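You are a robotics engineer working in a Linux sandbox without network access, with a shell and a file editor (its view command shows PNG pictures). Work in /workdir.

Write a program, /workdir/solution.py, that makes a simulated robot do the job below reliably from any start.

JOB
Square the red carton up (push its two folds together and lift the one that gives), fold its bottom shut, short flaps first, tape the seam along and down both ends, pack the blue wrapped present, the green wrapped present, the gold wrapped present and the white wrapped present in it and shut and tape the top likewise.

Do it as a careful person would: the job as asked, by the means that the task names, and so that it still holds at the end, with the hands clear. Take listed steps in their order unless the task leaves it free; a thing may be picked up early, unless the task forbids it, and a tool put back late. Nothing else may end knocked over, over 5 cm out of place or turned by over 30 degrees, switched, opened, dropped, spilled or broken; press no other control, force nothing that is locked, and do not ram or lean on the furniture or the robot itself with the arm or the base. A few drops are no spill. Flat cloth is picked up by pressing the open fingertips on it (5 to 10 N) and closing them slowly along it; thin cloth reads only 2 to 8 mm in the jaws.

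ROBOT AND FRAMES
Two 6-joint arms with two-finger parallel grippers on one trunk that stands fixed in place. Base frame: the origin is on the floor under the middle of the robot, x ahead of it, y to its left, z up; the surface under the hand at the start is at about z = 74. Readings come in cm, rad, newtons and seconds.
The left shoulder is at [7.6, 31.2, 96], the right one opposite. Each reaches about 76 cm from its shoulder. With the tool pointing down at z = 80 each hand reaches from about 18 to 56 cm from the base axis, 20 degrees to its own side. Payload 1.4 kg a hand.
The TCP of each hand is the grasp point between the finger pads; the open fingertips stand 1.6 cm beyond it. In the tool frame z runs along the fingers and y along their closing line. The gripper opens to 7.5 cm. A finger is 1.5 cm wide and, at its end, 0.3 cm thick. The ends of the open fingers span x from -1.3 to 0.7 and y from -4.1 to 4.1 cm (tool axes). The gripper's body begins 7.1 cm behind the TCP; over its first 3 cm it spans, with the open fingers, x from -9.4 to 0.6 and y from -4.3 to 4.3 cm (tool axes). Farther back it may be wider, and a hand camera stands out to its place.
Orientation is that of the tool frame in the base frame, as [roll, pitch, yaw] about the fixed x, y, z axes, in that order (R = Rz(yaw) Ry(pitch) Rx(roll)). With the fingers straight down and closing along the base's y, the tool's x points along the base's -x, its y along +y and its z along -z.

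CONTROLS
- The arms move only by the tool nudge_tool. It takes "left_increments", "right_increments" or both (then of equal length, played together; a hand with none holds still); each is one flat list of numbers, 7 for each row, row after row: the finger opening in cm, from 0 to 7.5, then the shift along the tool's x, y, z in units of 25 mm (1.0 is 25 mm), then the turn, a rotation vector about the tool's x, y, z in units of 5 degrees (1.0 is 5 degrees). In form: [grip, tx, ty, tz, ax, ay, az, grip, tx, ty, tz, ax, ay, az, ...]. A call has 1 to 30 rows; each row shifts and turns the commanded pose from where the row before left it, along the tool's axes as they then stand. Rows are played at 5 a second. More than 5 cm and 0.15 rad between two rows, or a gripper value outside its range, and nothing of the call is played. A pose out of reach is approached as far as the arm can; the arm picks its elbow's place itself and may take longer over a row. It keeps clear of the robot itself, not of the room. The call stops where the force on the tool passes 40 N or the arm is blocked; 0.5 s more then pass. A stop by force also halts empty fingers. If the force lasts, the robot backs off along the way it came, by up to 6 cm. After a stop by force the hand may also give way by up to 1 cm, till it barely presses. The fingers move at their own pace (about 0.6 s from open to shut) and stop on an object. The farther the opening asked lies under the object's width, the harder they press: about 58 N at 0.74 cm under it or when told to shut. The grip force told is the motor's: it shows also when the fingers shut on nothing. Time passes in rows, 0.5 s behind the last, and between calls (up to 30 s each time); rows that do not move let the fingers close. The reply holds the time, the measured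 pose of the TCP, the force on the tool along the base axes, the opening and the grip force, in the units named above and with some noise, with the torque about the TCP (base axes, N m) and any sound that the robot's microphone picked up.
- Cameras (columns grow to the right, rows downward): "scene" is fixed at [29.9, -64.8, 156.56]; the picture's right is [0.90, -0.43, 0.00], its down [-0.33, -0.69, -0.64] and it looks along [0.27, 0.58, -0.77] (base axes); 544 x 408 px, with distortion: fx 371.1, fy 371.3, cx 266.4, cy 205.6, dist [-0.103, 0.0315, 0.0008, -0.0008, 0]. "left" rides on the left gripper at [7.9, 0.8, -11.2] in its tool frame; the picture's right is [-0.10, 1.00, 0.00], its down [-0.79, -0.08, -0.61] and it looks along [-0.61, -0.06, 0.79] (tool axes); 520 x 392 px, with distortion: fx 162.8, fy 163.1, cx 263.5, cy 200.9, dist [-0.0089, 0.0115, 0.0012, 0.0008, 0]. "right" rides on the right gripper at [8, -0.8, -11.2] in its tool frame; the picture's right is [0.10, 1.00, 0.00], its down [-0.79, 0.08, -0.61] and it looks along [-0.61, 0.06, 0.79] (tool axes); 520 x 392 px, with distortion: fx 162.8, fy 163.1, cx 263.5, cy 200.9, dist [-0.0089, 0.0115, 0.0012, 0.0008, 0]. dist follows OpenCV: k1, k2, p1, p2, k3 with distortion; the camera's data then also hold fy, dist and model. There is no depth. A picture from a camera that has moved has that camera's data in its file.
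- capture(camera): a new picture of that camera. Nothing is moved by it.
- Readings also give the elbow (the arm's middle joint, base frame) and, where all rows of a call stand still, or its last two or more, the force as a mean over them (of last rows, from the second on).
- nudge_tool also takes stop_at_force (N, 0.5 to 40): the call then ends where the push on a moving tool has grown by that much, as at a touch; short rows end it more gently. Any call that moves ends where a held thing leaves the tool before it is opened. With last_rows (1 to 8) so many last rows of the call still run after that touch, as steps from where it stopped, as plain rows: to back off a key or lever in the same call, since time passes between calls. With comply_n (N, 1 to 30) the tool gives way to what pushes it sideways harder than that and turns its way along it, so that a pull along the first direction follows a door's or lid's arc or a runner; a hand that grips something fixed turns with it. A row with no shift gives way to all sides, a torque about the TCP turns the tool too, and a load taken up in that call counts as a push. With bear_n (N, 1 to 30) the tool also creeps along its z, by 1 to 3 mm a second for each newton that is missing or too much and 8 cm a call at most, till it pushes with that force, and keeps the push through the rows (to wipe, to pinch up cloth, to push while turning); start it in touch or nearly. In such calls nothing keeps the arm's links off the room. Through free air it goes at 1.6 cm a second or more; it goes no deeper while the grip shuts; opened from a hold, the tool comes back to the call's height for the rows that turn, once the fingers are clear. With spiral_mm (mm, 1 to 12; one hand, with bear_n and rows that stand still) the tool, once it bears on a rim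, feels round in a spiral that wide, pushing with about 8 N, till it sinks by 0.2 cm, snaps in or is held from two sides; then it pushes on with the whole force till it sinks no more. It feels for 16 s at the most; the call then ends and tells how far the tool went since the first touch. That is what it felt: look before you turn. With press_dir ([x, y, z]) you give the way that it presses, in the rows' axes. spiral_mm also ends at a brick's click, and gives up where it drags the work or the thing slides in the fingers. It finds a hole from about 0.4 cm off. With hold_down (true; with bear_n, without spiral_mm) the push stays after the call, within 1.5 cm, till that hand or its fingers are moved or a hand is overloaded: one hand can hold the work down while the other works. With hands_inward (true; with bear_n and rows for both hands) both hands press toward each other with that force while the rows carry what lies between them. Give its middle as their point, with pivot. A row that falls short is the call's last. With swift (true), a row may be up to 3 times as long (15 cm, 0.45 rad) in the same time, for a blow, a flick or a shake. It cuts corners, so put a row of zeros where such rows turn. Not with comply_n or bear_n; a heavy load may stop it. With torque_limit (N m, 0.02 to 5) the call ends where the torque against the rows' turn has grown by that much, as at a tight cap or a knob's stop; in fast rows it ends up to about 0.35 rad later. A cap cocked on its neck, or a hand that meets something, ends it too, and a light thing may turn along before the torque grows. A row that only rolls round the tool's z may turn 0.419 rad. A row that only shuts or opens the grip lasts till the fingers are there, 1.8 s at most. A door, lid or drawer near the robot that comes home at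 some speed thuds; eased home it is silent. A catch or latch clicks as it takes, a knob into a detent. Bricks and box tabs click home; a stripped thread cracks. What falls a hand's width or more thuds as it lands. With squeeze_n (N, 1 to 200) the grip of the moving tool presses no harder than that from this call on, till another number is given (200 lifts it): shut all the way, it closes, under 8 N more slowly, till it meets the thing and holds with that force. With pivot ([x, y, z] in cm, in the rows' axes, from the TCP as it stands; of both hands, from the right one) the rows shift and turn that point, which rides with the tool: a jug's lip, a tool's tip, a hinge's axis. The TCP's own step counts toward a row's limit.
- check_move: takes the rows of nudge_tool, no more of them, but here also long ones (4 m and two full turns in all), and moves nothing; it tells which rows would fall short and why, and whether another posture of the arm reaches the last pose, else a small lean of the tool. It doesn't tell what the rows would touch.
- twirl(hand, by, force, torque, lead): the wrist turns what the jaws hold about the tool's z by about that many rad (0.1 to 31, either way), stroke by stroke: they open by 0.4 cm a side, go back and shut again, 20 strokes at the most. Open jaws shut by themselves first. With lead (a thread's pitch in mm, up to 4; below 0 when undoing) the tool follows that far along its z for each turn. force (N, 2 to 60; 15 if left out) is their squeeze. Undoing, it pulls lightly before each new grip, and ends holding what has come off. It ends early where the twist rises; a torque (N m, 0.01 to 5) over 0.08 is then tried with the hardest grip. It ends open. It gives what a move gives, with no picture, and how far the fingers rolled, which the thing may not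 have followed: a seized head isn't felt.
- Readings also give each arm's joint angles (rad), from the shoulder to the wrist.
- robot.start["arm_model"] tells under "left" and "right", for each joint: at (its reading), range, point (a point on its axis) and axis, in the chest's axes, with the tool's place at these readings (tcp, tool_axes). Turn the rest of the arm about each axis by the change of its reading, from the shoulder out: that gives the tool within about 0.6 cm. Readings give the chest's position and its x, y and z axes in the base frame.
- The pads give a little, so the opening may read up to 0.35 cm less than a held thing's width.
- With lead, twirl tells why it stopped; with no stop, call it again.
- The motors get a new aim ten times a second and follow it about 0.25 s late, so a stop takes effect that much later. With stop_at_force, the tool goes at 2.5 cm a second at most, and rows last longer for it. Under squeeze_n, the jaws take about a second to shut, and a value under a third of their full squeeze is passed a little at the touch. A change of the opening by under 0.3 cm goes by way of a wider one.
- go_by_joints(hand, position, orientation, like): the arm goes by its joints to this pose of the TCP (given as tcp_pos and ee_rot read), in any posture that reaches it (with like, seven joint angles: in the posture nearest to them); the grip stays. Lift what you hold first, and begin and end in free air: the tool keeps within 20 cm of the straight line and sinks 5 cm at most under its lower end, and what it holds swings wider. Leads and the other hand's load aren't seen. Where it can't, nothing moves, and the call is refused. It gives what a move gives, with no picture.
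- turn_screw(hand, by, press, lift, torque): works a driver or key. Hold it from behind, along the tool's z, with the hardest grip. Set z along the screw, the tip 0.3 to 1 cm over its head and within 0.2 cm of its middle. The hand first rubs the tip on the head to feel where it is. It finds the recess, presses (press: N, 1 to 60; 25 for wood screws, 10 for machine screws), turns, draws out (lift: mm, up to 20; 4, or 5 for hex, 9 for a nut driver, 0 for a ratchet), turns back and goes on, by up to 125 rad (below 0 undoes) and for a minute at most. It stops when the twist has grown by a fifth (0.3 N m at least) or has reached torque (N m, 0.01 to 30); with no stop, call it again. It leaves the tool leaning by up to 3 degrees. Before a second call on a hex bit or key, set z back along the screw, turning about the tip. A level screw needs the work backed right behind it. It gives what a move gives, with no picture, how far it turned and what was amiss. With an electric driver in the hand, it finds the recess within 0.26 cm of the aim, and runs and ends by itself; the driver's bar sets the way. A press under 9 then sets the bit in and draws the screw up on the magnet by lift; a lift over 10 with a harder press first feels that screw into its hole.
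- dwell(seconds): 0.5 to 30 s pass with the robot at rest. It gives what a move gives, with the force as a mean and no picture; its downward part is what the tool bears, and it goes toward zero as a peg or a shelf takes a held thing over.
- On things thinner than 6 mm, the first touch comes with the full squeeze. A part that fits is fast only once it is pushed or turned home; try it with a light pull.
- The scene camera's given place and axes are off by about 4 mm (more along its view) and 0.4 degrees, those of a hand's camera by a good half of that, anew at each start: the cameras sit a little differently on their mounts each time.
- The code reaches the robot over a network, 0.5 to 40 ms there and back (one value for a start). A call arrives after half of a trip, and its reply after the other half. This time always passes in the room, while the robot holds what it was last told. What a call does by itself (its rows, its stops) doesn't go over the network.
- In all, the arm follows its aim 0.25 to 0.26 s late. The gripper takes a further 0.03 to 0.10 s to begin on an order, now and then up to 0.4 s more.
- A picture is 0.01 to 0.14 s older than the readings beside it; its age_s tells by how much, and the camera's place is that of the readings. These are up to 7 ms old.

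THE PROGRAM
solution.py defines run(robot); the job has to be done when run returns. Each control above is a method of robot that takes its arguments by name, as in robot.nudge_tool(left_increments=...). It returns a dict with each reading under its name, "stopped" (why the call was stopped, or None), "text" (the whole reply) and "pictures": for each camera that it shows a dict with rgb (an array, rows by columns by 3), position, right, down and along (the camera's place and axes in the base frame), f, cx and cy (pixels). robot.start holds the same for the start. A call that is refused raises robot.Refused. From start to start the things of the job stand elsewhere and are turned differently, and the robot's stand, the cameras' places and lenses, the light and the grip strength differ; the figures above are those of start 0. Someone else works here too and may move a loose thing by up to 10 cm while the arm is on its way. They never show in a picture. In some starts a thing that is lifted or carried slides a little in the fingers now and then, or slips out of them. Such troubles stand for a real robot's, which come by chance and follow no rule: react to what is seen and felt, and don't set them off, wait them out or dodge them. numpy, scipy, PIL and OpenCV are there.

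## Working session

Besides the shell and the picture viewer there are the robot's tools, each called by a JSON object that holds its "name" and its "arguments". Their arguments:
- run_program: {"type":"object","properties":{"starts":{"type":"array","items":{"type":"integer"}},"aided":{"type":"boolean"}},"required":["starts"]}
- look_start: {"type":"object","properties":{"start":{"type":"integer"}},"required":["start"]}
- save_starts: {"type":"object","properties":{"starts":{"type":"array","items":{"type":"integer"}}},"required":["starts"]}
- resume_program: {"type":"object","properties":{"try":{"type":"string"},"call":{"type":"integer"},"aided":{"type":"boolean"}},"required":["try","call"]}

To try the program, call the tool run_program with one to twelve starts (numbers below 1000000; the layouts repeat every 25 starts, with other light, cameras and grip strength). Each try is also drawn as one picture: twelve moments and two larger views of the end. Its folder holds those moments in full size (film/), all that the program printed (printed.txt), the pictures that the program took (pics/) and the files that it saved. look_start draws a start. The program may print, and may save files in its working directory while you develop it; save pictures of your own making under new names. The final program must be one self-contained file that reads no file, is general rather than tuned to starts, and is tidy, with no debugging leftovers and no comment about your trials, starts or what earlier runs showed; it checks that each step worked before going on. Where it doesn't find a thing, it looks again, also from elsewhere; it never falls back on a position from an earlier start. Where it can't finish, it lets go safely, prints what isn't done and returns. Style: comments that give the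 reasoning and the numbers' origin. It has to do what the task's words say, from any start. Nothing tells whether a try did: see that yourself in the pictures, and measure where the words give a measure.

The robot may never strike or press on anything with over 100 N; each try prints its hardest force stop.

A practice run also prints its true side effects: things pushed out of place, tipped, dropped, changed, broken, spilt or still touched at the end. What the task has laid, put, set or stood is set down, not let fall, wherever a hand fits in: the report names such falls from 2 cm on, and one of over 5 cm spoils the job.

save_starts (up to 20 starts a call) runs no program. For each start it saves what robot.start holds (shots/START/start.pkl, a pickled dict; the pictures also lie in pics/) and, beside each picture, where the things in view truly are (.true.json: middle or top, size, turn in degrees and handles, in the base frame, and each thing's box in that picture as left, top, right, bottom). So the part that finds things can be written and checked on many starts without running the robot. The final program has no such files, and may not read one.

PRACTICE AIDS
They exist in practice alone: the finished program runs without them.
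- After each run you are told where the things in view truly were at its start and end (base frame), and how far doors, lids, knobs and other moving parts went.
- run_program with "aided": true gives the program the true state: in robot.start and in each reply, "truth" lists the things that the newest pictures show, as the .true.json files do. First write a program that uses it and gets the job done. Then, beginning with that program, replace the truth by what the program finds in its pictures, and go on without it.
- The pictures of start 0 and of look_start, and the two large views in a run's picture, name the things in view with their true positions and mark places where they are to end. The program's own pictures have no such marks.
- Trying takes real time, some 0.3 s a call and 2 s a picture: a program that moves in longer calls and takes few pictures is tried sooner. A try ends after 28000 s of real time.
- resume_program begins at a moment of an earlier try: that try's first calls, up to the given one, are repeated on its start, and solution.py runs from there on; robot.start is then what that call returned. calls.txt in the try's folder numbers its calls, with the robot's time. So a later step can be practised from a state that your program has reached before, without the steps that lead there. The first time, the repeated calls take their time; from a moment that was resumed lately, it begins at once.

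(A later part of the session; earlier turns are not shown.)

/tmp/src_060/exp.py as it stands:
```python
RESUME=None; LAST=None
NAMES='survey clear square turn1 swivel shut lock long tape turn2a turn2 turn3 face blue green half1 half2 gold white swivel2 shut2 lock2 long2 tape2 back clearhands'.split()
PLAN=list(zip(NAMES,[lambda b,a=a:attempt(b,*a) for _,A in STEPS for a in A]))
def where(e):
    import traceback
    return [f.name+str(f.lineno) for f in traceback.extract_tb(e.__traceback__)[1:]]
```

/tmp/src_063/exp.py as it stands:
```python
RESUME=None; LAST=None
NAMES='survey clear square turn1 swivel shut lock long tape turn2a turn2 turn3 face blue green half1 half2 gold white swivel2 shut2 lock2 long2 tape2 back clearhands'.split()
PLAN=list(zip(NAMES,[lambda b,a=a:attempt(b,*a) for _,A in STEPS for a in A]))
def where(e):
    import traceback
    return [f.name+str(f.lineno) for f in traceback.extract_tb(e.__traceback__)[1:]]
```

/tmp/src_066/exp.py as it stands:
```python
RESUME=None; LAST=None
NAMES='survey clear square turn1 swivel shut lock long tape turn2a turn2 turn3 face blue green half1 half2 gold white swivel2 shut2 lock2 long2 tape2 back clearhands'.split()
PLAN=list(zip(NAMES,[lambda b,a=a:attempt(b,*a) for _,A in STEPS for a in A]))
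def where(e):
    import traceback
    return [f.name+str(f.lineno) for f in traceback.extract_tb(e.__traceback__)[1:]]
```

```bash
cd /workdir && head -3 src/exp.py && wc -l src/*.py && cat tools/mk.sh tools/low.sh && ls runs | tail -30
```

```text
RESUME=('066_start124','tape',264); LAST='tape'; SETUP='b.strip=True'
NAMES='survey clear square turn1 swivel shut lock long tape turn2a turn2 turn3 face blue green half1 half2 gold white swivel2 shut2 lock2 long2 tape2 back clearhands'.split()
PLAN=list(zip(NAMES,[lambda b,a=a:attempt(b,*a) for _,A in STEPS for a in A]))
    98 src/a_geom.py
   334 src/b_arm.py
   346 src/c_see.py
   343 src/d_job.py
    90 src/dev.py
   323 src/e_square.py
     6 src/exp.py
   209 src/f_shut.py
   309 src/g_tape.py
   347 src/h_pack.py
   133 src/i_run.py
  2538 total
cd /workdir; cat src/[a-z]_*.py src/dev.py src/exp.py > solution.py; tools/dry.py "$@"; [ -z "$NOPICK" ] && grep -E 'pick|####|DRY' /tmp/dry/log.txt
#!/bin/bash
# low.sh starts... : dry-runs in two processes, shows failures and low ratings
cd /workdir; cat src/[a-z]_*.py src/dev.py src/exp.py > solution.py
tools/dry.py "$@" 2>&1 | cut -c1-170
awk '/####/{printf "\n%s:",$2} /pick place/{printf " [%s>%s]",$3,$4} /pick hook /{printf " HOOK %s %s;",$3,$4} /pick hold /{if($5<0.3)printf " hold %s %s %s;",$3,$4,$5} /pick/&&$2!="hold"&&$2!="place"{if($4<0.25)printf " %s %s %s;",$2,$3,$4}' /tmp/dry/log.txt; echo
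063_start113
063_start114
063_start115
063_start116
063_start117
063_start118
063_start119
063_start120
063_start121
063_start122
063_start123
064_start120
065_start113
066_start124
066_start125
066_start126
066_start127
066_start128
066_start129
066_start130
066_start131
066_start132
066_start133
066_start134
066_start135
067_start130
068_start124
069_start124
070_start124
900_flip
```

```bash
cd /workdir && cat src/g_tape.py
```

```text
# ---------------------------------------------------------------- taping
GUN_BALLS = np.array([(-4, 0, 0, 2), (0, 0, 0, 2), (4, 0, 0, 2), (*ROLL, 5.7), (19, -1.5, 0, 2), (*ROLLER, 1.25)])
GUN_WEIGHT = 4.4
# A hold is the side of the camera (1 towards the roller) and the lean of the fingers. The gun can be fetched only with
# the camera towards the handle's end. Held so, its way along the seam is longer than the arm's, so it is regripped.
TAPING = 1, 15


def on_handle(job, pose, face, lean, above=0):
    """The right hand on the gun's handle, close to the roll, where the gun's weight twists it least."""
    ahead = az(pose[2])
    R = frame(ahead * col(sin(lean)) - Z * col(cos(lean)), col(face) * ahead)
    return job.spot(pose, GUN_HALF - .3 + above) + 4.5 * ahead + R @ TIP, R


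def gun_in_hand(job, hold):
    """The middle of the handle and the gun's axes, in tool axes."""
    x, R = on_handle(job, O, *hold)
    return (job.spot(O, GUN_HALF) - x) @ R + TIP, R.T


def fetching(job, *poses):
    """The rating of the best hold for taking the gun from, or to, these poses, and that hold."""
    holds = np.vstack([grid([-1], range(15, 46, 5)), TAPING])
    score = job.rate(job.right, [on_handle(job, pose, *holds.T, above) for pose in poses for above in (0, 6)], 6, ('gun', 'arm'), .5)
    best = np.argmax(score - holds @ [.2, .01])
    return score[best], holds[best]


def grip_gun(job, hold, back=0, **options):
    """Shuts the jaws on the handle, by so much nearer to its end than usual."""
    arm, tilts = job.right, grid(range(-30, 31, 5))

    def at(above, tilt=0):
        pose = job.places['gun']
        return on_handle(job, pose - back * az(pose[2]), hold[0], hold[1] + tilt, above)

    for _ in job.until_still('gun'):
        job.travel(arm, *at(12, *job.choose(arm, tilts, lambda tilt: [at(12, tilt)], 6, cost=abs(tilts[:, 0]) / 100)), 6)
        job.spy('gun', arm)
    job.travel(arm, *at(6), 6)
    for above in (3.5, 0):
        arm.move(*at(above), step=1)
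    job.grasp(arm, 'gun', 2 * HANDLE[1], **options)


def lift_gun(job, hold):
    middle, axes = gun_in_hand(job, hold)
    job.right.carry(np.c_[middle + GUN_BALLS[:, :3] @ axes.T, GUN_BALLS[:, 3]], (GUN_WEIGHT, middle + axes @ (10 * X)))
    job.right.shift(5 * Z, step=1)


def draw_gun(job):
    """Takes a gun that lies too far off by its handle's end, and slides it closer."""
    arm, pose = job.right, job.places['gun']
    grip_gun(job, fetching(job, pose - 8 * az(pose[2]))[1], 8)
    by = -7 * az(arm.bearing(arm.p))
    arm.shift(by, force=.3 * by, step=.8)
    job.release(arm, 6)
    job.note('gun', job.places['gun'] + by)
    arm.shift(7 * Z, step=1.5)


def hub_in_hand(job):
    """The roll's blue hub in the hand's picture. The camera is 8 cm from it, so any sliding in the fingers shows."""
    (p, R), (middle, axes), view = job.right.reading(), gun_in_hand(job, TAPING), job.view(job.right)
    rim = middle + (ROLL + GUN_HALF * Z + 4.6 * az(np.arange(0, 360, 20))) @ axes.T
    face = cv2.convexHull(view.project(p + rim @ R.T, np.zeros(6)).astype(np.int32))
    return (cv2.fillConvexPoly(np.zeros(view.open.shape, np.uint8), face, 1) > 0) & (view.blue > view.red + .2)


def lay_gun(job, pose, hold):
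    job.set_down(job.right, pose, *on_handle(job, pose, *hold))


def gun_stand(job, ways):
    """A free place on the table for the gun, where the right hand can take up all of ways(pose)."""
    poses = grid(np.arange(job.front + 3, 58, 2), np.arange(-72, -24, 2), range(-180, 180, 10))
    balls = job.spot(poses.T, GUN_HALF)[:, None] + GUN_BALLS[:, :3] @ np.swapaxes(rot(Z, poses[:, 2]), 1, 2)
    room = [balls[..., 0] - job.front, balls[..., 1] - job.side + 97, norm(balls[..., :2] - job.work[:2]) - 20]
    room = (np.min(room + [box.distance(balls) for box in job.boxes(('gun',))], 0) - GUN_BALLS[:, 3]).min(1)
    poses, room = poses[room > 0], room[room > 0]
    return job.choose(job.right, poses, lambda *pose: ways(pose), 6, ('gun', 'arm'), np.maximum(1 - room / 5, 0) + norm(poses - job.home) / 400, .5)


def turn_gun(job):
    """Lays the gun across the arm's way, where it can be held from either side."""
    for _ in range(2):
        if fetching(job, job.places['gun'])[0] < .3:
            draw_gun(job)
    holds = fetching(job, job.places['gun'])[1], fetching(job, job.home)[1], TAPING
    stand = gun_stand(job, lambda pose: [on_handle(job, pose, *hold, above) for hold in holds for above in (0, 8)])
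    grip_gun(job, holds[0])
    lift_gun(job, holds[0])
    lay_gun(job, stand, holds[0])


def flip_gun(job):
    """Turns a gun that lies plate up end over end. Held lightly by the handle's middle, it swings between the fingertips."""
    arm, fallen, radius = job.right, job.places['gun'], ROLLER[0] + GUN_BALLS[-1, 3]
    # At this squeeze the pads let it swing to this angle. Over the top it is turned with a firm grip.
    light, top = 11, 72

    def raised(pose, face, lean, angle, slide=0, above=0):
        """The gun rises about its roller, which slides towards the hand by this share of the way."""
        x, R = on_handle(job, pose, face, mix(lean, 18 - 60 * face, angle / 45), above + radius * sin(angle))
        return x + az(pose[2]) * col(radius * (1 - cos(angle)) * (1 - slide) - 4.5), R

    options, steps = grid((1, -1), (-15, 0, 15, 30, 45), (0, .5, 1)), ((0, 0), (25, 0), (50, 0), (top, 0), (top, 5))
    face, lean, slide = job.choose(arm, options, lambda face, lean, slide: [
        raised(fallen, face, lean, angle, slide, above) for angle, above in steps], 6, ('gun', 'arm'), options[:, 2] / 10, 1)
    hold = (-1, 30) if face > 0 else (1, -10)
    stand = gun_stand(job, lambda pose: [raised(pose, *hold, angle, .5, above) for angle, above in steps] + [on_handle(job, pose, *TAPING, 8)])
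    grip_gun(job, (face, lean), 4.5, squeeze_n=light)
    job.move({arm: [raised(job.places['gun'], face, lean, angle, slide) for angle in np.linspace(0, top, 8)[1:]]}, 1)
    arm.shift(5 * Z, step=1)
    note(job, 'hangs', gun_truth(job))
    down = (az(fallen[2]) * cos(top) - Z * sin(top)) @ arm.R
    arm.carry([(*(depth * down), size) for depth, size in ((4, 2), (ROLL[0], 8), (ROLLER[0] - 2, 4))], (GUN_WEIGHT, 10 * down))
    arm.move(squeeze_n=200)
    job.travel(arm, *raised(stand, *hold, top, .5, 5))
    note(job, 'over', gun_truth(job))
    arm.carry()
    arm.move(*raised(stand, *hold, top, .5, -1), step=1)
    note(job, 'touch', gun_truth(job))
    for angles in ((64, 56), (48, 40, 30), (20, 10, 3, 0)):
        job.move({arm: [raised(stand, *hold, angle, .5) for angle in angles]}, 1, squeeze_n=light)
        note(job, 'down', gun_truth(job), arm.gap())
    job.release(arm, 6)
    job.gun_up = 1
    job.note('gun', stand)
    arm.shift(7 * Z, step=1.5)
    job.spy('gun', arm)


class Roller:
    """The gun's roller on its way over the carton, from the far wall to the near one."""

    def __init__(self, job):
        self.job, self.arm, self.aside = job, job.right, 0
        middle, self.axes = gun_in_hand(job, TAPING)
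        self.arm.at = middle + self.axes @ ROLLER

    def pose(self, along, above, slope):
        """The gun stands in the seam's plane, with its handle rising towards the robot by this slope."""
        carton = self.job.carton
        return carton.at(along, self.aside, above), rot(Z, carton.yaw) @ rot(Y, slope) @ rot(X, 90) @ self.axes.T

    def go(self, along, above, slope, ahead=0, down=0, step=.6):
        """Returns where the roller has got to, along the seam and above the rim."""
        carton = self.job.carton
        if not self.arm.move(*self.pose(along, above, slope), force=ahead * az(carton.yaw) - down * Z, step=step):
            raise Trouble('the gun was stopped')
        got = (self.arm.point() - carton.rim) @ rot(Z, carton.yaw)
        self.aside = np.clip(self.aside - .6 * got[1], -1.5, 1.5)
        log(self.job.robot.n, 'aim %.1f %.1f g%.0f' % (along, above, slope), 'at', f1(got), 'F', f1(self.arm.pushing() @ rot(Z, carton.yaw)), roller_truth(self.job))
        return got[0], got[2]


def flatten(job):
    """Presses the roof flat with one fingertip on each flap, and holds the carton so."""
    arm = job.left

    def press(heading, dip, above, gap=None, force=0):
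        z = aim(job.carton.yaw + heading, dip)[..., 2]
        return Aim(job.carton.at(-7.5, 0, above), frame(z, np.cross(az(job.carton.yaw + 90 + .7 * heading), z)), gap, -force * Z)

    options = grid(range(-40, 1, 10), range(52, 71, 2))
    for _ in job.until_still():
        heading, dip = job.choose(arm, options, lambda heading, dip: [press(heading, dip - 6, 9), press(heading, dip, .4, force=16)],
                                  OPEN, ('carton', 'arm'), abs(options[:, 0] + 25) / 100 + options[:, 1] / 30)
        job.travel(arm, *press(heading, dip - 6, 9)[:2], OPEN)
        job.look(arm, shift=.7)
    ridge = 4.3 / np.tan(np.radians(min(job.carton.upper[[LEFT, RIGHT]])))
    for step in (press(heading, dip - 6, ridge + 2), press(heading, dip - 4, ridge, force=1), press(heading, dip - 2, .6 * ridge, force=6),
                 press(heading, dip, .6, 5, 12), press(heading, dip, .4, force=16)):
        if not job.move({arm: [step]}, 1):
            raise Trouble('the left hand was stopped on the roof')
        note(job, 'flatten', f1((arm.point() - job.carton.rim) @ rot(Z, job.carton.yaw)), f1(arm.pushing()))
    if (arm.point() - job.carton.rim)[2] > 1.5:
        raise Trouble('the flaps do not go down')
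    roof = job.carton.upper
    job.expect(job.carton.changed(upper=[90] * 4))
    job.look(arm, shift=.7)
    job.guesses = [job.carton.changed(upper=roof)]


def hold_aside(job):
    """Moves the left hand from the seam to the carton's left side, out of the gun's way."""
    arm, carton = job.left, job.carton
    ahead = az(carton.yaw)

    def press(along, heading, dip, above, force=O):
        return Aim(carton.at(along, 6.3, above), aim(carton.yaw + heading, dip), 0, force)

    arm.move(force=O, step=1)
    job.move({arm: [Aim(arm.aimed() + 4 * Z), Aim(arm.aimed() + 5 * Z + 6 * az(carton.yaw + 90), grip=0)]}, 1.5)
    job.things['lane'] = [Box(carton.at(-10, 0, 18), rot(Z, carton.yaw), [52, 2 * GUN_HALF, 32])]
    options = grid((-5, -2, 1), range(-80, -29, 10), range(46, 67, 4))
    way = job.choose(arm, options, lambda *way: [press(*way, 4), press(*way, .4, -14 * Z - 2.5 * ahead)], 0, ('carton', 'arm'), room=1)
    del job.things['lane']
    job.travel(arm, *press(*way, 4)[:2], 0)
    if not job.move({arm: [press(*way, .5, -Z), press(*way, .4, -14 * Z)]}, 1):
        raise Trouble('the left hand was stopped on the carton')


def run_tape(job, hub):
    """Lays one strip up the far wall, along the seam and down the near wall. It sticks where the roller bears 4 N or more."""
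    roller, wall = Roller(job), LONG + BOARD + GUN_BALLS[-1, 3]
    # At this slope the gun's neck clears the carton's edge, and the right wrist the left one.
    steep = 74
    job.travel(job.right, *roller.pose(wall + 3, 9, steep))
    now = hub_in_hand(job)
    note(job, 'hub %.2f' % ((hub & now).sum() / (hub | now).sum()), hub.sum(), roller_truth(job))
    if (hub & now).sum() < .7 * (hub | now).sum():
        raise Trouble('the gun has slid in the fingers')
    flatten(job)
    roller.go(wall + 2.2, 2, steep, step=1.5)
    roller.go(wall + 2.2, -5, steep, step=1)
    s, z = roller.go(wall, -5, steep, -1.5)
    job.heard = ''
    for above, push in ((-5, 3.5), (-5, 5.5), (-3.8, 5.5), (-2.6, 5.5), (-1.4, 5.5), (-1, 2.5)):
        s, z = roller.go(s, above, steep, -push)
    if 'rip' not in job.heard:
        raise Trouble('the tape does not stick to the far wall')
    # Round the edges it goes lightly, or the soft arm would jump.
    far = s
    for above in np.arange(-.4, 3.5, .4):
        s, z = roller.go(far, above, steep, -2)
        if s < far - 1.2:
            break
    # Pressed down right at the edge, the roller would slip back off it.
    s, top = roller.go(far - 2.2, 1.4, steep, -1, 1)
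    for along in (far - 2.2, 9, 7.5, 6, 3.5, 1, -1.5, -4, -6.5, -9):
        if along == 3.5:                  # the tape now holds the flaps down
            hold_aside(job)
        s, top = roller.go(along, top, min(steep, 60 + 1.8 * along + 4 * (along > 4)), -.7, 6, .6 if along > 4 else 1)
        if top < -.2 or abs(s - along) > 2:
            raise Trouble('the roller does not run along the top')
    for along in np.arange(-9.8, -15, -.5):
        s, z = roller.go(along, top, 42, 0, 2.5)
        if z < top - 1.2:
            break
    else:
        raise Trouble('the roller did not find the near edge')
    s, z = roller.go(-wall, -1.7, 42, 2, .5)
    job.left.move(force=-14 * Z - 2.5 * az(job.carton.yaw), step=1)
    # Tipped on at the end, the gun brings its blade down on the tape.
    job.heard = ''
    for above, slope, push in [(-1.9, 42, 4)] + [(above, 42, 5.5) for above in (-1.9, -2.8, -3.7, -4.6, -5.4)] + [
            (-5.4, slope, 3) for slope in range(46, 71, 4)]:
        roller.go(s, above, slope, push, slope == 42)
        if 'snap' in job.heard:
            break
    else:
        raise Trouble('the tape was not cut')
    roller.go(s - 3, above + .4, slope, step=1)
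    roller.go(s - 4, 5, slope, step=2)
    job.right.at = TIP
    job.left.move(force=O, step=1)
    job.left.shift(6 * Z + 8 * az(job.carton.yaw + 90), step=2)


def check_tape(job):
    """Looks at the seam and at the near wall. The tape is brown, so much less red than the carton."""
    job.overlook()
    views = job.look(job.left, job.right)
    if min(job.carton.upper) < 80:
        raise Trouble('the tape does not hold the flaps')
    for spots, facing, where in ((job.carton.at(np.arange(-10, 11), 0, BOARD), Z, 'along the seam'),
                                 (job.carton.at(-LONG - BOARD, 0, -np.arange(1, 3.1, .5)), -az(job.carton.yaw), 'down the end')):
        seen, brown = 0, 0
        for view in views:
            pixels = view.project(spots)
            shown = view.read(view.open, pixels) & (unit(view.place - spots) @ facing > .25)
            seen, brown = seen + shown.sum(), brown + (shown & (view.read(view.red, pixels) < .8)).sum()
        log('   tape', where, brown, seen)
        if brown < .75 * seen:
            raise Trouble('the tape does not run ' + where)


def tape(job):
    if not job.strip:
        if job.rate(job.right, [on_handle(job, job.places['gun'][:, None], *TAPING, above) for above in (0, 8)], 6, ('gun', 'arm'), .5)[0] < .5:
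            turn_gun(job)
        grip_gun(job, TAPING)
        hub = hub_in_hand(job)
        lift_gun(job, TAPING)
        run_tape(job, hub)
        job.strip = True
        lay_gun(job, job.places['gun'], TAPING)
    job.strip = False
    check_tape(job)


def return_gun(job):
    """Lays the gun back, or up to 3 cm short of its place if that is at the very end of the arm's reach."""
    for short in (0, 1.5, 3):
        goal = job.home - short * az(job.right.bearing(job.home))
        if fetching(job, goal)[0] > .3:
            break
    if fetching(job, job.places['gun'], goal)[0] < min(fetching(job, goal)[0] - .05, .3):
        turn_gun(job)
    hold = fetching(job, job.places['gun'], goal)[1]
    grip_gun(job, hold)
    lift_gun(job, hold)
    lay_gun(job, goal, hold)
```

```bash
cd /workdir && sed -i '1s/.*/RESUME=None; LAST=None/' src/exp.py && cat src/exp.py && cat src/i_run.py src/d_job.py
```

```text
RESUME=None; LAST=None
NAMES='survey clear square turn1 swivel shut lock long tape turn2a turn2 turn3 face blue green half1 half2 gold white swivel2 shut2 lock2 long2 tape2 back clearhands'.split()
PLAN=list(zip(NAMES,[lambda b,a=a:attempt(b,*a) for _,A in STEPS for a in A]))
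def where(e):
    import traceback
    return [f.name+str(f.lineno) for f in traceback.extract_tb(e.__traceback__)[1:]]


# ---------------------------------------------------------------- the job

def stand_up(job):
    turn_over(job, X, STANDING, np.r_[job.work[:2] + [-1.5, 2], -98])


def face_work(job):
    swivel(job, job.work)


def face_work_upright(job):
    """The carton is now 8 cm lower, and hands that work level with its rim need more room before the robot's plate."""
    spare = job.things['leaflet'][0].distance(job.spot(job.work, 6)) - 20
    swivel(job, job.work + np.clip(min(44 - job.work[0], spare), 0, 3) * X)


def face_packing(job, by=0, *senses):
    swivel(job, packing_pose(job) + [0, 0, by], *senses)


def tip(job, stance):
    """The first quarter of the turn onto the taped bottom, or only the way to where the arms can make it."""
    turn_over(job, Y, stance, np.r_[job.work[:2] + [-.5, 2], -10])


def set_upright(job):
    turn_over(job, Y, rot(Y, 180), np.r_[job.work[:2] + [0, 1], -5], 2)
    job.expect(job.carton.changed(upper=[0] * 4, lower=[90] * 4, stance=STANDING))


# What each step is called, and its actions with their arguments. Every action can be begun anew after a mishap.
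SHUTTING = [(fold_short_flaps,), (fold_left_flap,), (fold_long_flaps,)]
STEPS = (
    ('finding the things', [(survey,)]),
    ('squaring the carton up', [(clear_table,), (square,), (stand_up,), (face_work,)]),
    ('folding the bottom shut', SHUTTING),
    ('taping the bottom', [(tape,)]),
    ('turning the carton over', [(tip, STANDING), (tip, ON_SHORT_WALL), (set_upright,)]),
    ('packing the blue present', [(face_packing,), (pack, 'blue')]),
    ('packing the green present', [(pack, 'green')]),
    ('packing the gold present', [(face_packing, 90, 1), (face_packing, 0, 1), (pack, 'gold')]),
    ('packing the white present', [(pack, 'white')]),
    ('folding the top shut', [(face_work_upright,), *SHUTTING]),
    ('taping the top', [(tape,)]),
    ('putting the tape gun back', [(return_gun,), (Job.overlook,)]))


def draw_out(job, arm):
    """Draws a hand 9 cm upwards, back along its fingers or in between, whichever is freest."""
    outs = unit(mix(Z, -arm.R[:, 2], col(np.linspace(0, 1, 5))))

    def room(by):
        p, R = arm.p + by * outs, np.tile(arm.R, (len(outs), 1, 1))
        return np.minimum(job.clearance(arm, inverse(arm.side, p, R)[0], arm.grip), 2) + 10 * np.minimum(arm.angles(p, R)[1], 0)

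    best = job.supposing(lambda: np.argmax(room(3) + room(6) + room(9)), carton=job.carton.boards() if job.carton else [])
    with contextlib.suppress(Trouble):
        arm.shift(9 * outs[best], step=1.5)


def let_go(job):
    """Takes the force off both hands, draws them out, and puts back what they hold."""
    job.things.pop('lane', None)
    hands = job.left, job.right
    for arm in hands:
        arm.at = TIP
        if arm.taken and arm.gap() < 1:
            job.dropped, arm.taken = (arm.taken[0], arm.point()), None
            arm.carry()
    job.move({arm: [Aim(arm.point(), arm.pose()[1], arm.grip if arm.taken else np.clip(arm.gap() + 1.5, 2.5, OPEN))] for arm in hands},
             1, squeeze_n=200)
    for arm in hands:
        for _ in range(3):
            draw_out(job, arm)
            if not job.carton or job.carton.bounds().distance(arm.aimed()) > 0:
                break
    if job.carton:
        job.expect(job.carton)
    for arm in hands:
        if arm.taken:
            name, x, R = arm.taken
            job.set_down(arm, job.places[name], x, R)
    job.overlook()


def put_back(job):
    """Brings a carton that was pushed away to where it stood: by a flap while one stands up, else between both hands."""
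    wanted, carton = job.wanted, job.carton
    goal = np.r_[wanted[:2], carton.yaw + wrap(wanted[2] - carton.yaw, 180)]
    try:
        if np.allclose(carton.stance, STANDING) and max(carton.upper[[LEFT, RIGHT]]) < 10:
            swivel(job, goal, 1 if goal[2] > carton.yaw else -1)
        else:
            turn_over(job, Y, carton.stance, goal, 2 * (carton.centre[2] < job.table + SHORT))
    finally:
        job.wanted = wanted


def attempt(job, action, *arguments):
    """Does an action. After a mishap the robot lets go, looks at the carton anew and begins that action again."""
    for tried in range(7):
        try:
            if tried:
                let_go(job)
                if job.work is not None:
                    job.look(job.left, job.right, shift=4, rack=10, flaps=20 * ((action,) in SHUTTING))
            if job.dropped:
                track_down(job)
            if job.gun_up < 0:
                flip_gun(job)
            if job.displaced():
                put_back(job)
            return action(job, *arguments)
        except (Trouble, job.robot.Refused) as trouble:
            note(job, 'RETRY', trouble, where(trouble))
            if tried == 6:
                raise


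def run(robot):
    job = Job(robot)
    for k, (name, actions) in enumerate(STEPS):
        try:
            for action in actions:
                attempt(job, *action)
        except (Trouble, robot.Refused) as trouble:
            print('Stopped while %s: %s. Not done: %s.' % (name, trouble, ', '.join(name for name, _ in STEPS[k:])))
            with contextlib.suppress(Trouble, robot.Refused):
                let_go(job)
            return
    print('The carton is packed and taped.')


# ---------------------------------------------------------------- what is known of the table

class Errors:
    """How far the cameras, and with them the hands, are off their readings: a Kalman filter over all looks.

    For each arm: the joints' zeros, their play, the camera's shift on its mount and the shift of the arm's base.
    For the fixed camera: its shift and turn, and what a single picture errs. Play and the like are new at each look.
    """
    HAND = np.r_[1, 1, 1, 2.5, 2.5, 2.5, .2, .2, .2, .5, .5, .5, [.25] * 3, [.3] * 3]
    DOUBT = np.r_[HAND, HAND, [.4] * 6, [.15] * 6]
    FIRST = dict(left=0, right=18, scene=36)

    def __init__(self):
        self.mean, self.covariance = np.zeros(len(self.DOUBT)), np.diag(self.DOUBT ** 2)

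    def begin(self, view):
        """Sets a new picture's error as far as it is known."""
        first, own = self.FIRST[view.arm.name if view.arm else 'scene'], [np.eye(6)] * 2
        if view.arm:
            p, R, points, axes = forward(view.arm.side, inverse(view.arm.side, *view.arm.reading())[0])
            own = [np.vstack([np.radians(np.cross(axes, p - points)).T, axes.T])] * 2 + [np.eye(6, 3) @ R, np.eye(6, 3)]
        view.depends = np.zeros((6, len(self.mean)))
        view.depends[:, first:first + sum(part.shape[1] for part in own)] = np.hstack(own)
        new = np.arange(6, 12) + first
        self.mean[new] = self.covariance[new] = self.covariance[:, new] = 0
        self.covariance[new, new] = self.DOUBT[new] ** 2
        view.error = view.depends @ self.mean

    def of(self, views):
        depends = np.vstack([view.depends for view in views])
        return depends @ self.mean, depends @ self.covariance @ depends.T

    def learn(self, views, errors, arms):
        """Takes on what a fit has found."""
        mean, covariance = self.of(views)
        gain = self.covariance @ np.vstack([view.depends for view in views]).T @ np.linalg.inv(covariance)
        self.mean = self.mean + gain @ (errors[0] - mean)
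        self.covariance = self.covariance - gain @ (covariance - errors[1]) @ gain.T
        for view in views:
            view.error = view.depends @ self.mean
        for arm in arms:
            own = self.mean[self.FIRST[arm.name]:]
            arm.correct(np.radians(own[:6] + own[6:12]), own[15:18])


class Job(Bot):
    """The robot and what its pictures have shown of the things."""

    def __init__(self, robot):
        super().__init__(robot)
        self.carton, self.errors = None, Errors()
        self.guesses = []                 # how else the carton may stand, since it was last seen
        self.places = {}                  # x, y and yaw of the presents, the gun and the leaflet
        self.sizes = {}                   # length, width and height of the presents as they lie
        self.tumbled = set()              # those that have fallen or been pushed, and may lie any way up
        self.gun_up = 1                   # see gun_marks
        self.dropped = None               # what has slipped from a hand and is not yet found, and where it did
        self.front = self.side = None     # x of the table's front edge and y of its left one
        self.work = None                  # x, y and yaw of the carton while it is folded, taped and packed
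        self.wanted = None                # where the carton was last put, and has to stay
        self.begun = set()                # the presents that were lifted for packing
        self.strip = False                # whether a strip of tape was laid and is not yet looked at
        self.home = None                  # where the gun belongs

    def spot(self, pose, height=0):
        return X * col(pose[0]) + Y * col(pose[1]) + Z * (self.table + height)

    def expect(self, carton):
        self.carton, self.things['carton'] = carton, [carton.bounds()]

    def cover(self, name, pose):
        """The boxes that cover a thing at this pose."""
        foot, axes = self.spot(pose), rot(Z, pose[2])
        if name == 'leaflet':
            lean, face = np.degrees(np.arctan2(LEAFLET[0] / 2, LEAFLET[2])), LEAFLET * [.5, 0, 1]
            return [Box(foot + axes @ (face / 2 + 3 * X), axes @ rot(Y, lean), [6 * cos(lean), LEAFLET[1], norm(face) + 2])]
        if name == 'gun':
            up = GUN_HALF * Z
            parts = [(X + up, 0, 2 * HANDLE), (ROLL + up, 0, [10, 10, 5.8]), (ROLL + up, 45, [10, 10, 5.8]),
                     (mix(ROLL, ROLLER, .7) + up, azimuth(ROLLER - ROLL), [10, 3, 5.8])]
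            return [Box(foot + axes @ (middle * [1, self.gun_up, 1]), axes @ rot(Z, yaw * self.gun_up), size) for middle, yaw, size in parts]
        return [Box(foot + self.sizes[name][2] / 2 * Z, axes, self.sizes[name])]

    def note(self, name, pose):
        self.places[name], self.things[name] = np.array(pose), self.cover(name, pose)

    def supposing(self, rating, **things):
        """A rating as it would be with other boxes for these things."""
        now, self.things = self.things, {**self.things, **things}
        score = rating()
        self.things = now
        return score

    def view(self, arm=None):
        """A picture from a hand's camera, or else the fixed one, without the parts that the robot hides."""
        name = arm.name if arm else 'scene'
        reply = self.robot.capture(camera=name)
        self.state = {**self.state, **reply}
        view = View(reply['pictures'][name], arm.reading()[0] if arm else None)
        if arm:
            p, R = arm.reading()
            half = arm.gap() / 2
            for s in (1, -1):
                finger = [(x, s * (half + y), z) for z, xs, ys in ((1.6, (-1.3, .7), (0, .35)), (-7.1, (-9.4, .7), (0, 2.9)))
                          for x in xs for y in ys]
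                view.hide(p + finger @ R.T, 3)
            view.hide(p + grid((-9.4, .8), (-4.8, 4.8), (-7, -10.3)) @ R.T, 3)
            view.hide(p + np.vstack([grid((-4.4, -.3), (-4, 4), (-9, -15.5))]) @ R.T, 3)
            view.cover(p + arm.held[:, :3] @ R.T, arm.held[:, 3] + 1.2)
            view.arm = arm
        self.errors.begin(view)
        for other in (self.left, self.right):
            centres, radii = other.balls(inverse(other.side, *other.pose())[0], other.gap())
            if other is not arm:
                view.cover(centres, radii + 1.5)
        return view

    def hide_things(self, view, ignore=()):
        for name in self.places:
            if name != 'leaflet' and name not in ignore:
                for box in self.things.get(name, ()):
                    view.hide(box.corners(), 4)

    def match(self, views, guesses, doubt):
        """Fits the carton to pictures, from each guess and then from farther off, as it may have been moved."""
        # From close by, a board's brown cut edge parts the red by up to 12 pixels.
        borders = [view.border(view.carton_mask(6 if view.arm else 0)) for view in views]
        best = (-1,)
        for stray in (0, 0, 3, 3, 6, 6, 6, 9, 9, 9, 9, 9):
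            for guess in guesses:
                start = guess.numbers + stray * np.r_[self.random.normal(0, [.7, .7, 2]), np.zeros(9)]
                numbers, share, errors = fit(lambda n: carton_solid(n, guess.stance, self.table), start, doubt,
                                             views, borders, self.errors.of(views), reach=14 if best[0] < 0 else 30)
                if share > best[0]:
                    best, likeliest = (share, Carton(numbers, guess.stance, self.table), errors), guess
                if share > .72:
                    return best
            if best[0] > .6:
                guesses = [likeliest]
            doubt = np.maximum(doubt, np.r_[5, 5, 15, np.zeros(9)])
        return best

    def look(self, *arms, shift=2., rack=3., flaps=0.):
        """Finds the carton anew, and with it how far these hands are from their readings. Returns the views."""
        views = [self.view(arm) for arm in (None, *arms)]
        for view in views:
            self.hide_things(view)
        ajar = (self.carton.upper > 0) & (self.carton.upper < 90)
        doubt = np.r_[shift, shift, 3 * shift, rack, np.maximum(8 * ajar, flaps), np.zeros(4)]
        share, carton, errors = self.match(views, [self.carton, *self.guesses], doubt)
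        if share < .5:
            raise Trouble('the carton is not as expected')
        self.expect(carton)
        self.guesses = []
        self.errors.learn(views, errors, (self.left, self.right))
        return views

    def in_way(self, arm, goal):
        """Whether the other arm is where this one would be at a goal."""
        other = self.other(arm)
        poses = {arm: [goal[:2]], other: [(other.aimed(), other.R)]}
        return self.apart(poses[self.left], poses[self.right], OPEN) < 3

    def overlook(self, *arms):
        """Takes these hands, or both, out of the way, to where their cameras see the whole table."""
        places = {self.right: ([32, -38, 106], aim(8, 64)), self.left: ([32, 14, 106], aim(-18, 64))}
        goals = {arm: (np.array(places[arm][0], float), places[arm][1], 0) for arm in arms or sorted(places, key=lambda arm: -arm.p[2])}
        for arm in sorted(goals, key=lambda arm: self.in_way(arm, goals[arm])):
            self.travel(arm, *goals[arm])

    def park(self, arm):
        """Takes a hand to its own side, so that the other has the whole table."""
        self.travel(arm, np.array([27., arm.side * 42, 104]), aim(20 * arm.side, 64), 0)

    def take_up(self, goals):
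        """Takes both hands to their goals (point, axes, opening). If the second is in the first one's way, it makes room."""
        first, second = goals
        try:
            if self.in_way(first, goals[first]):
                raise Trouble('the hands are too close')
            self.travel(first, *goals[first], least=3)
        except Trouble:
            self.park(second)
            self.travel(first, *goals[first])
        self.travel(second, *goals[second])

    def hover(self, arm, x):
        """Takes the fingertips to x, pointing down as steeply as the arm can, for a look at what lies below."""
        dips = grid(range(66, 25, -5))
        heading = .7 * arm.bearing(x)
        dip = self.choose(arm, dips, lambda dip: [(x, aim(heading, dip))], 0, cost=-dips[:, 0] / 40)[0]
        self.travel(arm, x, aim(heading, dip), 0)

    def grasp(self, arm, name, width, **options):
        arm.move(grip=0, **options)
        note(self, 'took', name, 'gap %.2f' % arm.gap(), f1(self.places[name]), gun_truth(self) if name == 'gun' else present_truth(self, name))
        if abs(arm.gap() - width) > .6:
            raise Trouble('the hand missed the %s' % called(name))
        arm.taken = name, arm.aimed(), arm.R
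        del self.things[name]

    def release(self, arm, gap):
        """Opens the hand once what it holds bears on the ground."""
        arm.carry()
        arm.move(force=-1.5 * Z, step=.3)
        arm.taken = None
        arm.move(grip=gap, squeeze_n=200)

    def set_down(self, arm, pose, x, R):
        """Sets what the hand holds on the table at this pose; x and R are the hand's for it."""
        name = arm.taken[0]
        self.travel(arm, x + 5 * Z, R)
        self.move({arm: [(x + 1.5 * Z, R), (x + .4 * Z, R)]}, 1)
        self.release(arm, min(OPEN, arm.gap() + 4))
        self.note(name, pose)
        arm.shift(6.5 * Z, step=1.5)

    def displaced(self):
        """Whether the carton is farther from where it was put than the arms' reach allows for."""
        off = O if self.wanted is None else self.carton.numbers[:3] - self.wanted
        return norm(off[:2]) > 4.5 or abs(wrap(off[2], 180)) > 15

    def until_still(self, name='carton'):
        """Repeats an approach that ends with a look, till the thing lies where the hand was aimed. Someone may move it."""
        for _ in range(4):
            before = self.carton.numbers[:3] if name == 'carton' else self.places[name]
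            yield
            if name == 'carton' and self.displaced():
                raise Trouble('the carton is not where it was put')
            change = (self.carton.numbers[:3] if name == 'carton' else self.places[name]) - before
            if norm(change[:2]) < 2.5 and abs(wrap(change[2], 180)) < 10:
                return
        raise Trouble('the %s does not lie still' % called(name))

    def find(self, name, views, near=None):
        """Looks for a present or the gun, all over the table or near a place. Tells whether it was found."""
        gun = name == 'gun'
        yaws = np.arange(-180, 180, 9) if gun else np.arange(0, 180, 20)
        if near is None:
            poses = grid(np.arange(self.front + 2, 76, 1 + gun), np.arange(-80, -10, 2) if gun else np.arange(-30, 42), yaws)
        else:
            poses = grid(np.arange(-13, 14) + near[0], np.arange(-13, 14) + near[1], yaws[abs(wrap(yaws - near[2])) < 60] if gun else yaws)
        # Gold on blue looks much like blue on gold, but two presents cannot share a place.
        for other in set(PRESENTS) & set(self.things) - {name}:
            poses = poses[norm(poses[:, :2] - self.places[other][:2]) > 4]
        for view in views:
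            for box in self.things['carton'] + self.things['leaflet']:
                view.hide(box.corners())
        found = []
        for view, stance in itertools.product(views, ((1, -1) if gun else LYING)[:None if name in self.tumbled else 1]):
            pose, score = locate([view], gun_marks(stance) if gun else present_marks(name, stance), poses, self.table)
            log('   find', name, f1(pose), '%.2f' % score)
            # Of the pictures that show it, one from close by tells its place best.
            if score > (.6 if gun else .4):
                found.append((score - norm(view.place - self.spot(pose)) / 60, pose, stance))
        if not found:
            return False
        _, pose, stance = max(found, key=lambda one: one[0])
        if gun:
            self.gun_up = stance
        else:
            self.sizes[name] = abs(stance @ PRESENTS[name][0])
        self.note(name, pose)
        return True

    def search(self, name, arm, last):
        """Looks for a present or the gun from several places about where it last was. Tells whether it was found."""
        for x, y in ((last[0] - 8, last[1]), (34, last[1] + 12), (34, last[1] - 12), (48, last[1] / 2)):
            with contextlib.suppress(Trouble):
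                self.hover(arm, np.array([np.clip(x, 30, 50), y, self.table + 28]))
            if self.find(name, [self.view(arm), self.view()]):
                return True
        return False

    def spy(self, name, arm):
        """Finds a present or the gun anew, from where the hand is, or else from other places."""
        if not self.find(name, [self.view(arm)], self.places[name]) and not self.search(name, arm, self.places[name]):
            raise Trouble('the %s is not to be found' % called(name))


def flat_carton(job, views):
    """Finds the flat carton. Its slits, 16 cm from one fold and 22 from the other, tell which way round it lies."""
    guesses = []
    for view in views[1:]:
        red = view.on_level(np.argwhere(view.carton_mask())[:, ::-1], job.table + 1)
        if len(red) > 500:
            middle, (a, b), yaw = cv2.minAreaRect(red[:, :2].astype(np.float32))
            guesses.append(Carton([*middle, wrap(yaw + 90 * (b > a) + 90, 180) - 90, 2] + [0] * 8, ON_LONG_WALL, job.table))
    doubt = np.r_[5, 5, 20, np.zeros(9)]
    share, carton, errors = job.match(views, guesses, doubt) if guesses else (0, None, None)
    if share < .6:
        raise Trouble('the flat carton is not to be seen')

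    def slit(along):
        spots = grid(along + np.arange(-1.4, 1.5, .2), np.r_[-12:-5.5:.5, 6:12.5:.5], [0]) @ rot(Z, carton.yaw).T
        depth = 0
        for view, error in zip(views, errors[0].reshape(-1, 6)):
            pixels = view.project(job.spot(carton.numbers, 1.2) + spots, error)
            light = view.read(view.light * view.open, pixels).reshape(15, -1)
            depth += ((1 - light.min(0) / (np.median(light, 0) + 1)) * light.all(0)).sum()
        return depth

    if slit(LONG - SHORT) > slit(SHORT - LONG):
        _, carton, errors = job.match(views, [carton.changed(carton.numbers[:3] + [0, 0, 180])], doubt)
    job.expect(carton)
    job.errors.learn(views, errors, (job.left, job.right))


def survey(job):
    """Finds the carton, the presents, the gun, the leaflet and the table's edges."""
    left, right = job.left, job.right
    job.things = {'unseen': [Box([50, -20, job.table], np.eye(3), [60, 140, 24])]}
    job.overlook()
    views = [job.view(arm) for arm in (None, left, right)]
    flat_carton(job, views)
    job.note('leaflet', locate(views, leaflet_marks(), grid(range(50, 96), range(-54, 10, 3), range(-36, 37, 3)), job.table)[0])
    for view in views:
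        view.hide(job.carton.bounds().corners(), 3)
    x, y = job.carton.centre[:2]
    job.front = x - 6 - table_edge(views[1:], grid([x - 6], np.arange(-30, 36) + y, [job.table]), -X)
    # Closer looks, and from other places as long as something is missing.
    missing, seen = ['gun', *PRESENTS], {left: [views[1]], right: [views[2]]}
    for x, aside in ((41, 0), (50, 12), (30, 10), (48, -6), (40, 20), (30, -8)):
        for arm, y, names in ((right, -50 - aside / 2, ['gun']), (left, 4 + aside, list(PRESENTS))):
            if set(names) & set(missing):
                job.hover(arm, np.array([x, y, job.table + 26]))
                seen[arm].append(job.look(arm, shift=.2, rack=0)[1])
                missing = [name for name in missing if name not in names or not job.find(name, seen[arm])]
    if missing:
        raise Trouble('not found: ' + ', '.join(missing))
    del job.things['unseen']
    for view in seen[left]:
        job.hide_things(view)
    side = max(job.places[name][1] for name in PRESENTS)
    job.side = side = side + table_edge(seen[left], grid(np.arange(4, 48) + job.front, [side], [job.table]), Y)
    # Some 10 cm beside the table stands a sideboard, 8 cm higher and with tall things on it; to the right is a wall.
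    job.things['room'] = [Box([job.front + 50, side + 29, job.table], np.eye(3), [60, 40, 18]),
                          Box([75, side + 37, job.table], np.eye(3), [50, 40, 64]),
                          Box([50, side - 125, job.table], np.eye(3), [140, 40, 200])]
    # Here both arms reach all round the carton, and the gun gets behind it, with room to spare.
    job.work, job.home = np.array([max(41.5, job.front + 10), np.clip(side - 32, -16, -13), -35]), job.places['gun']
```

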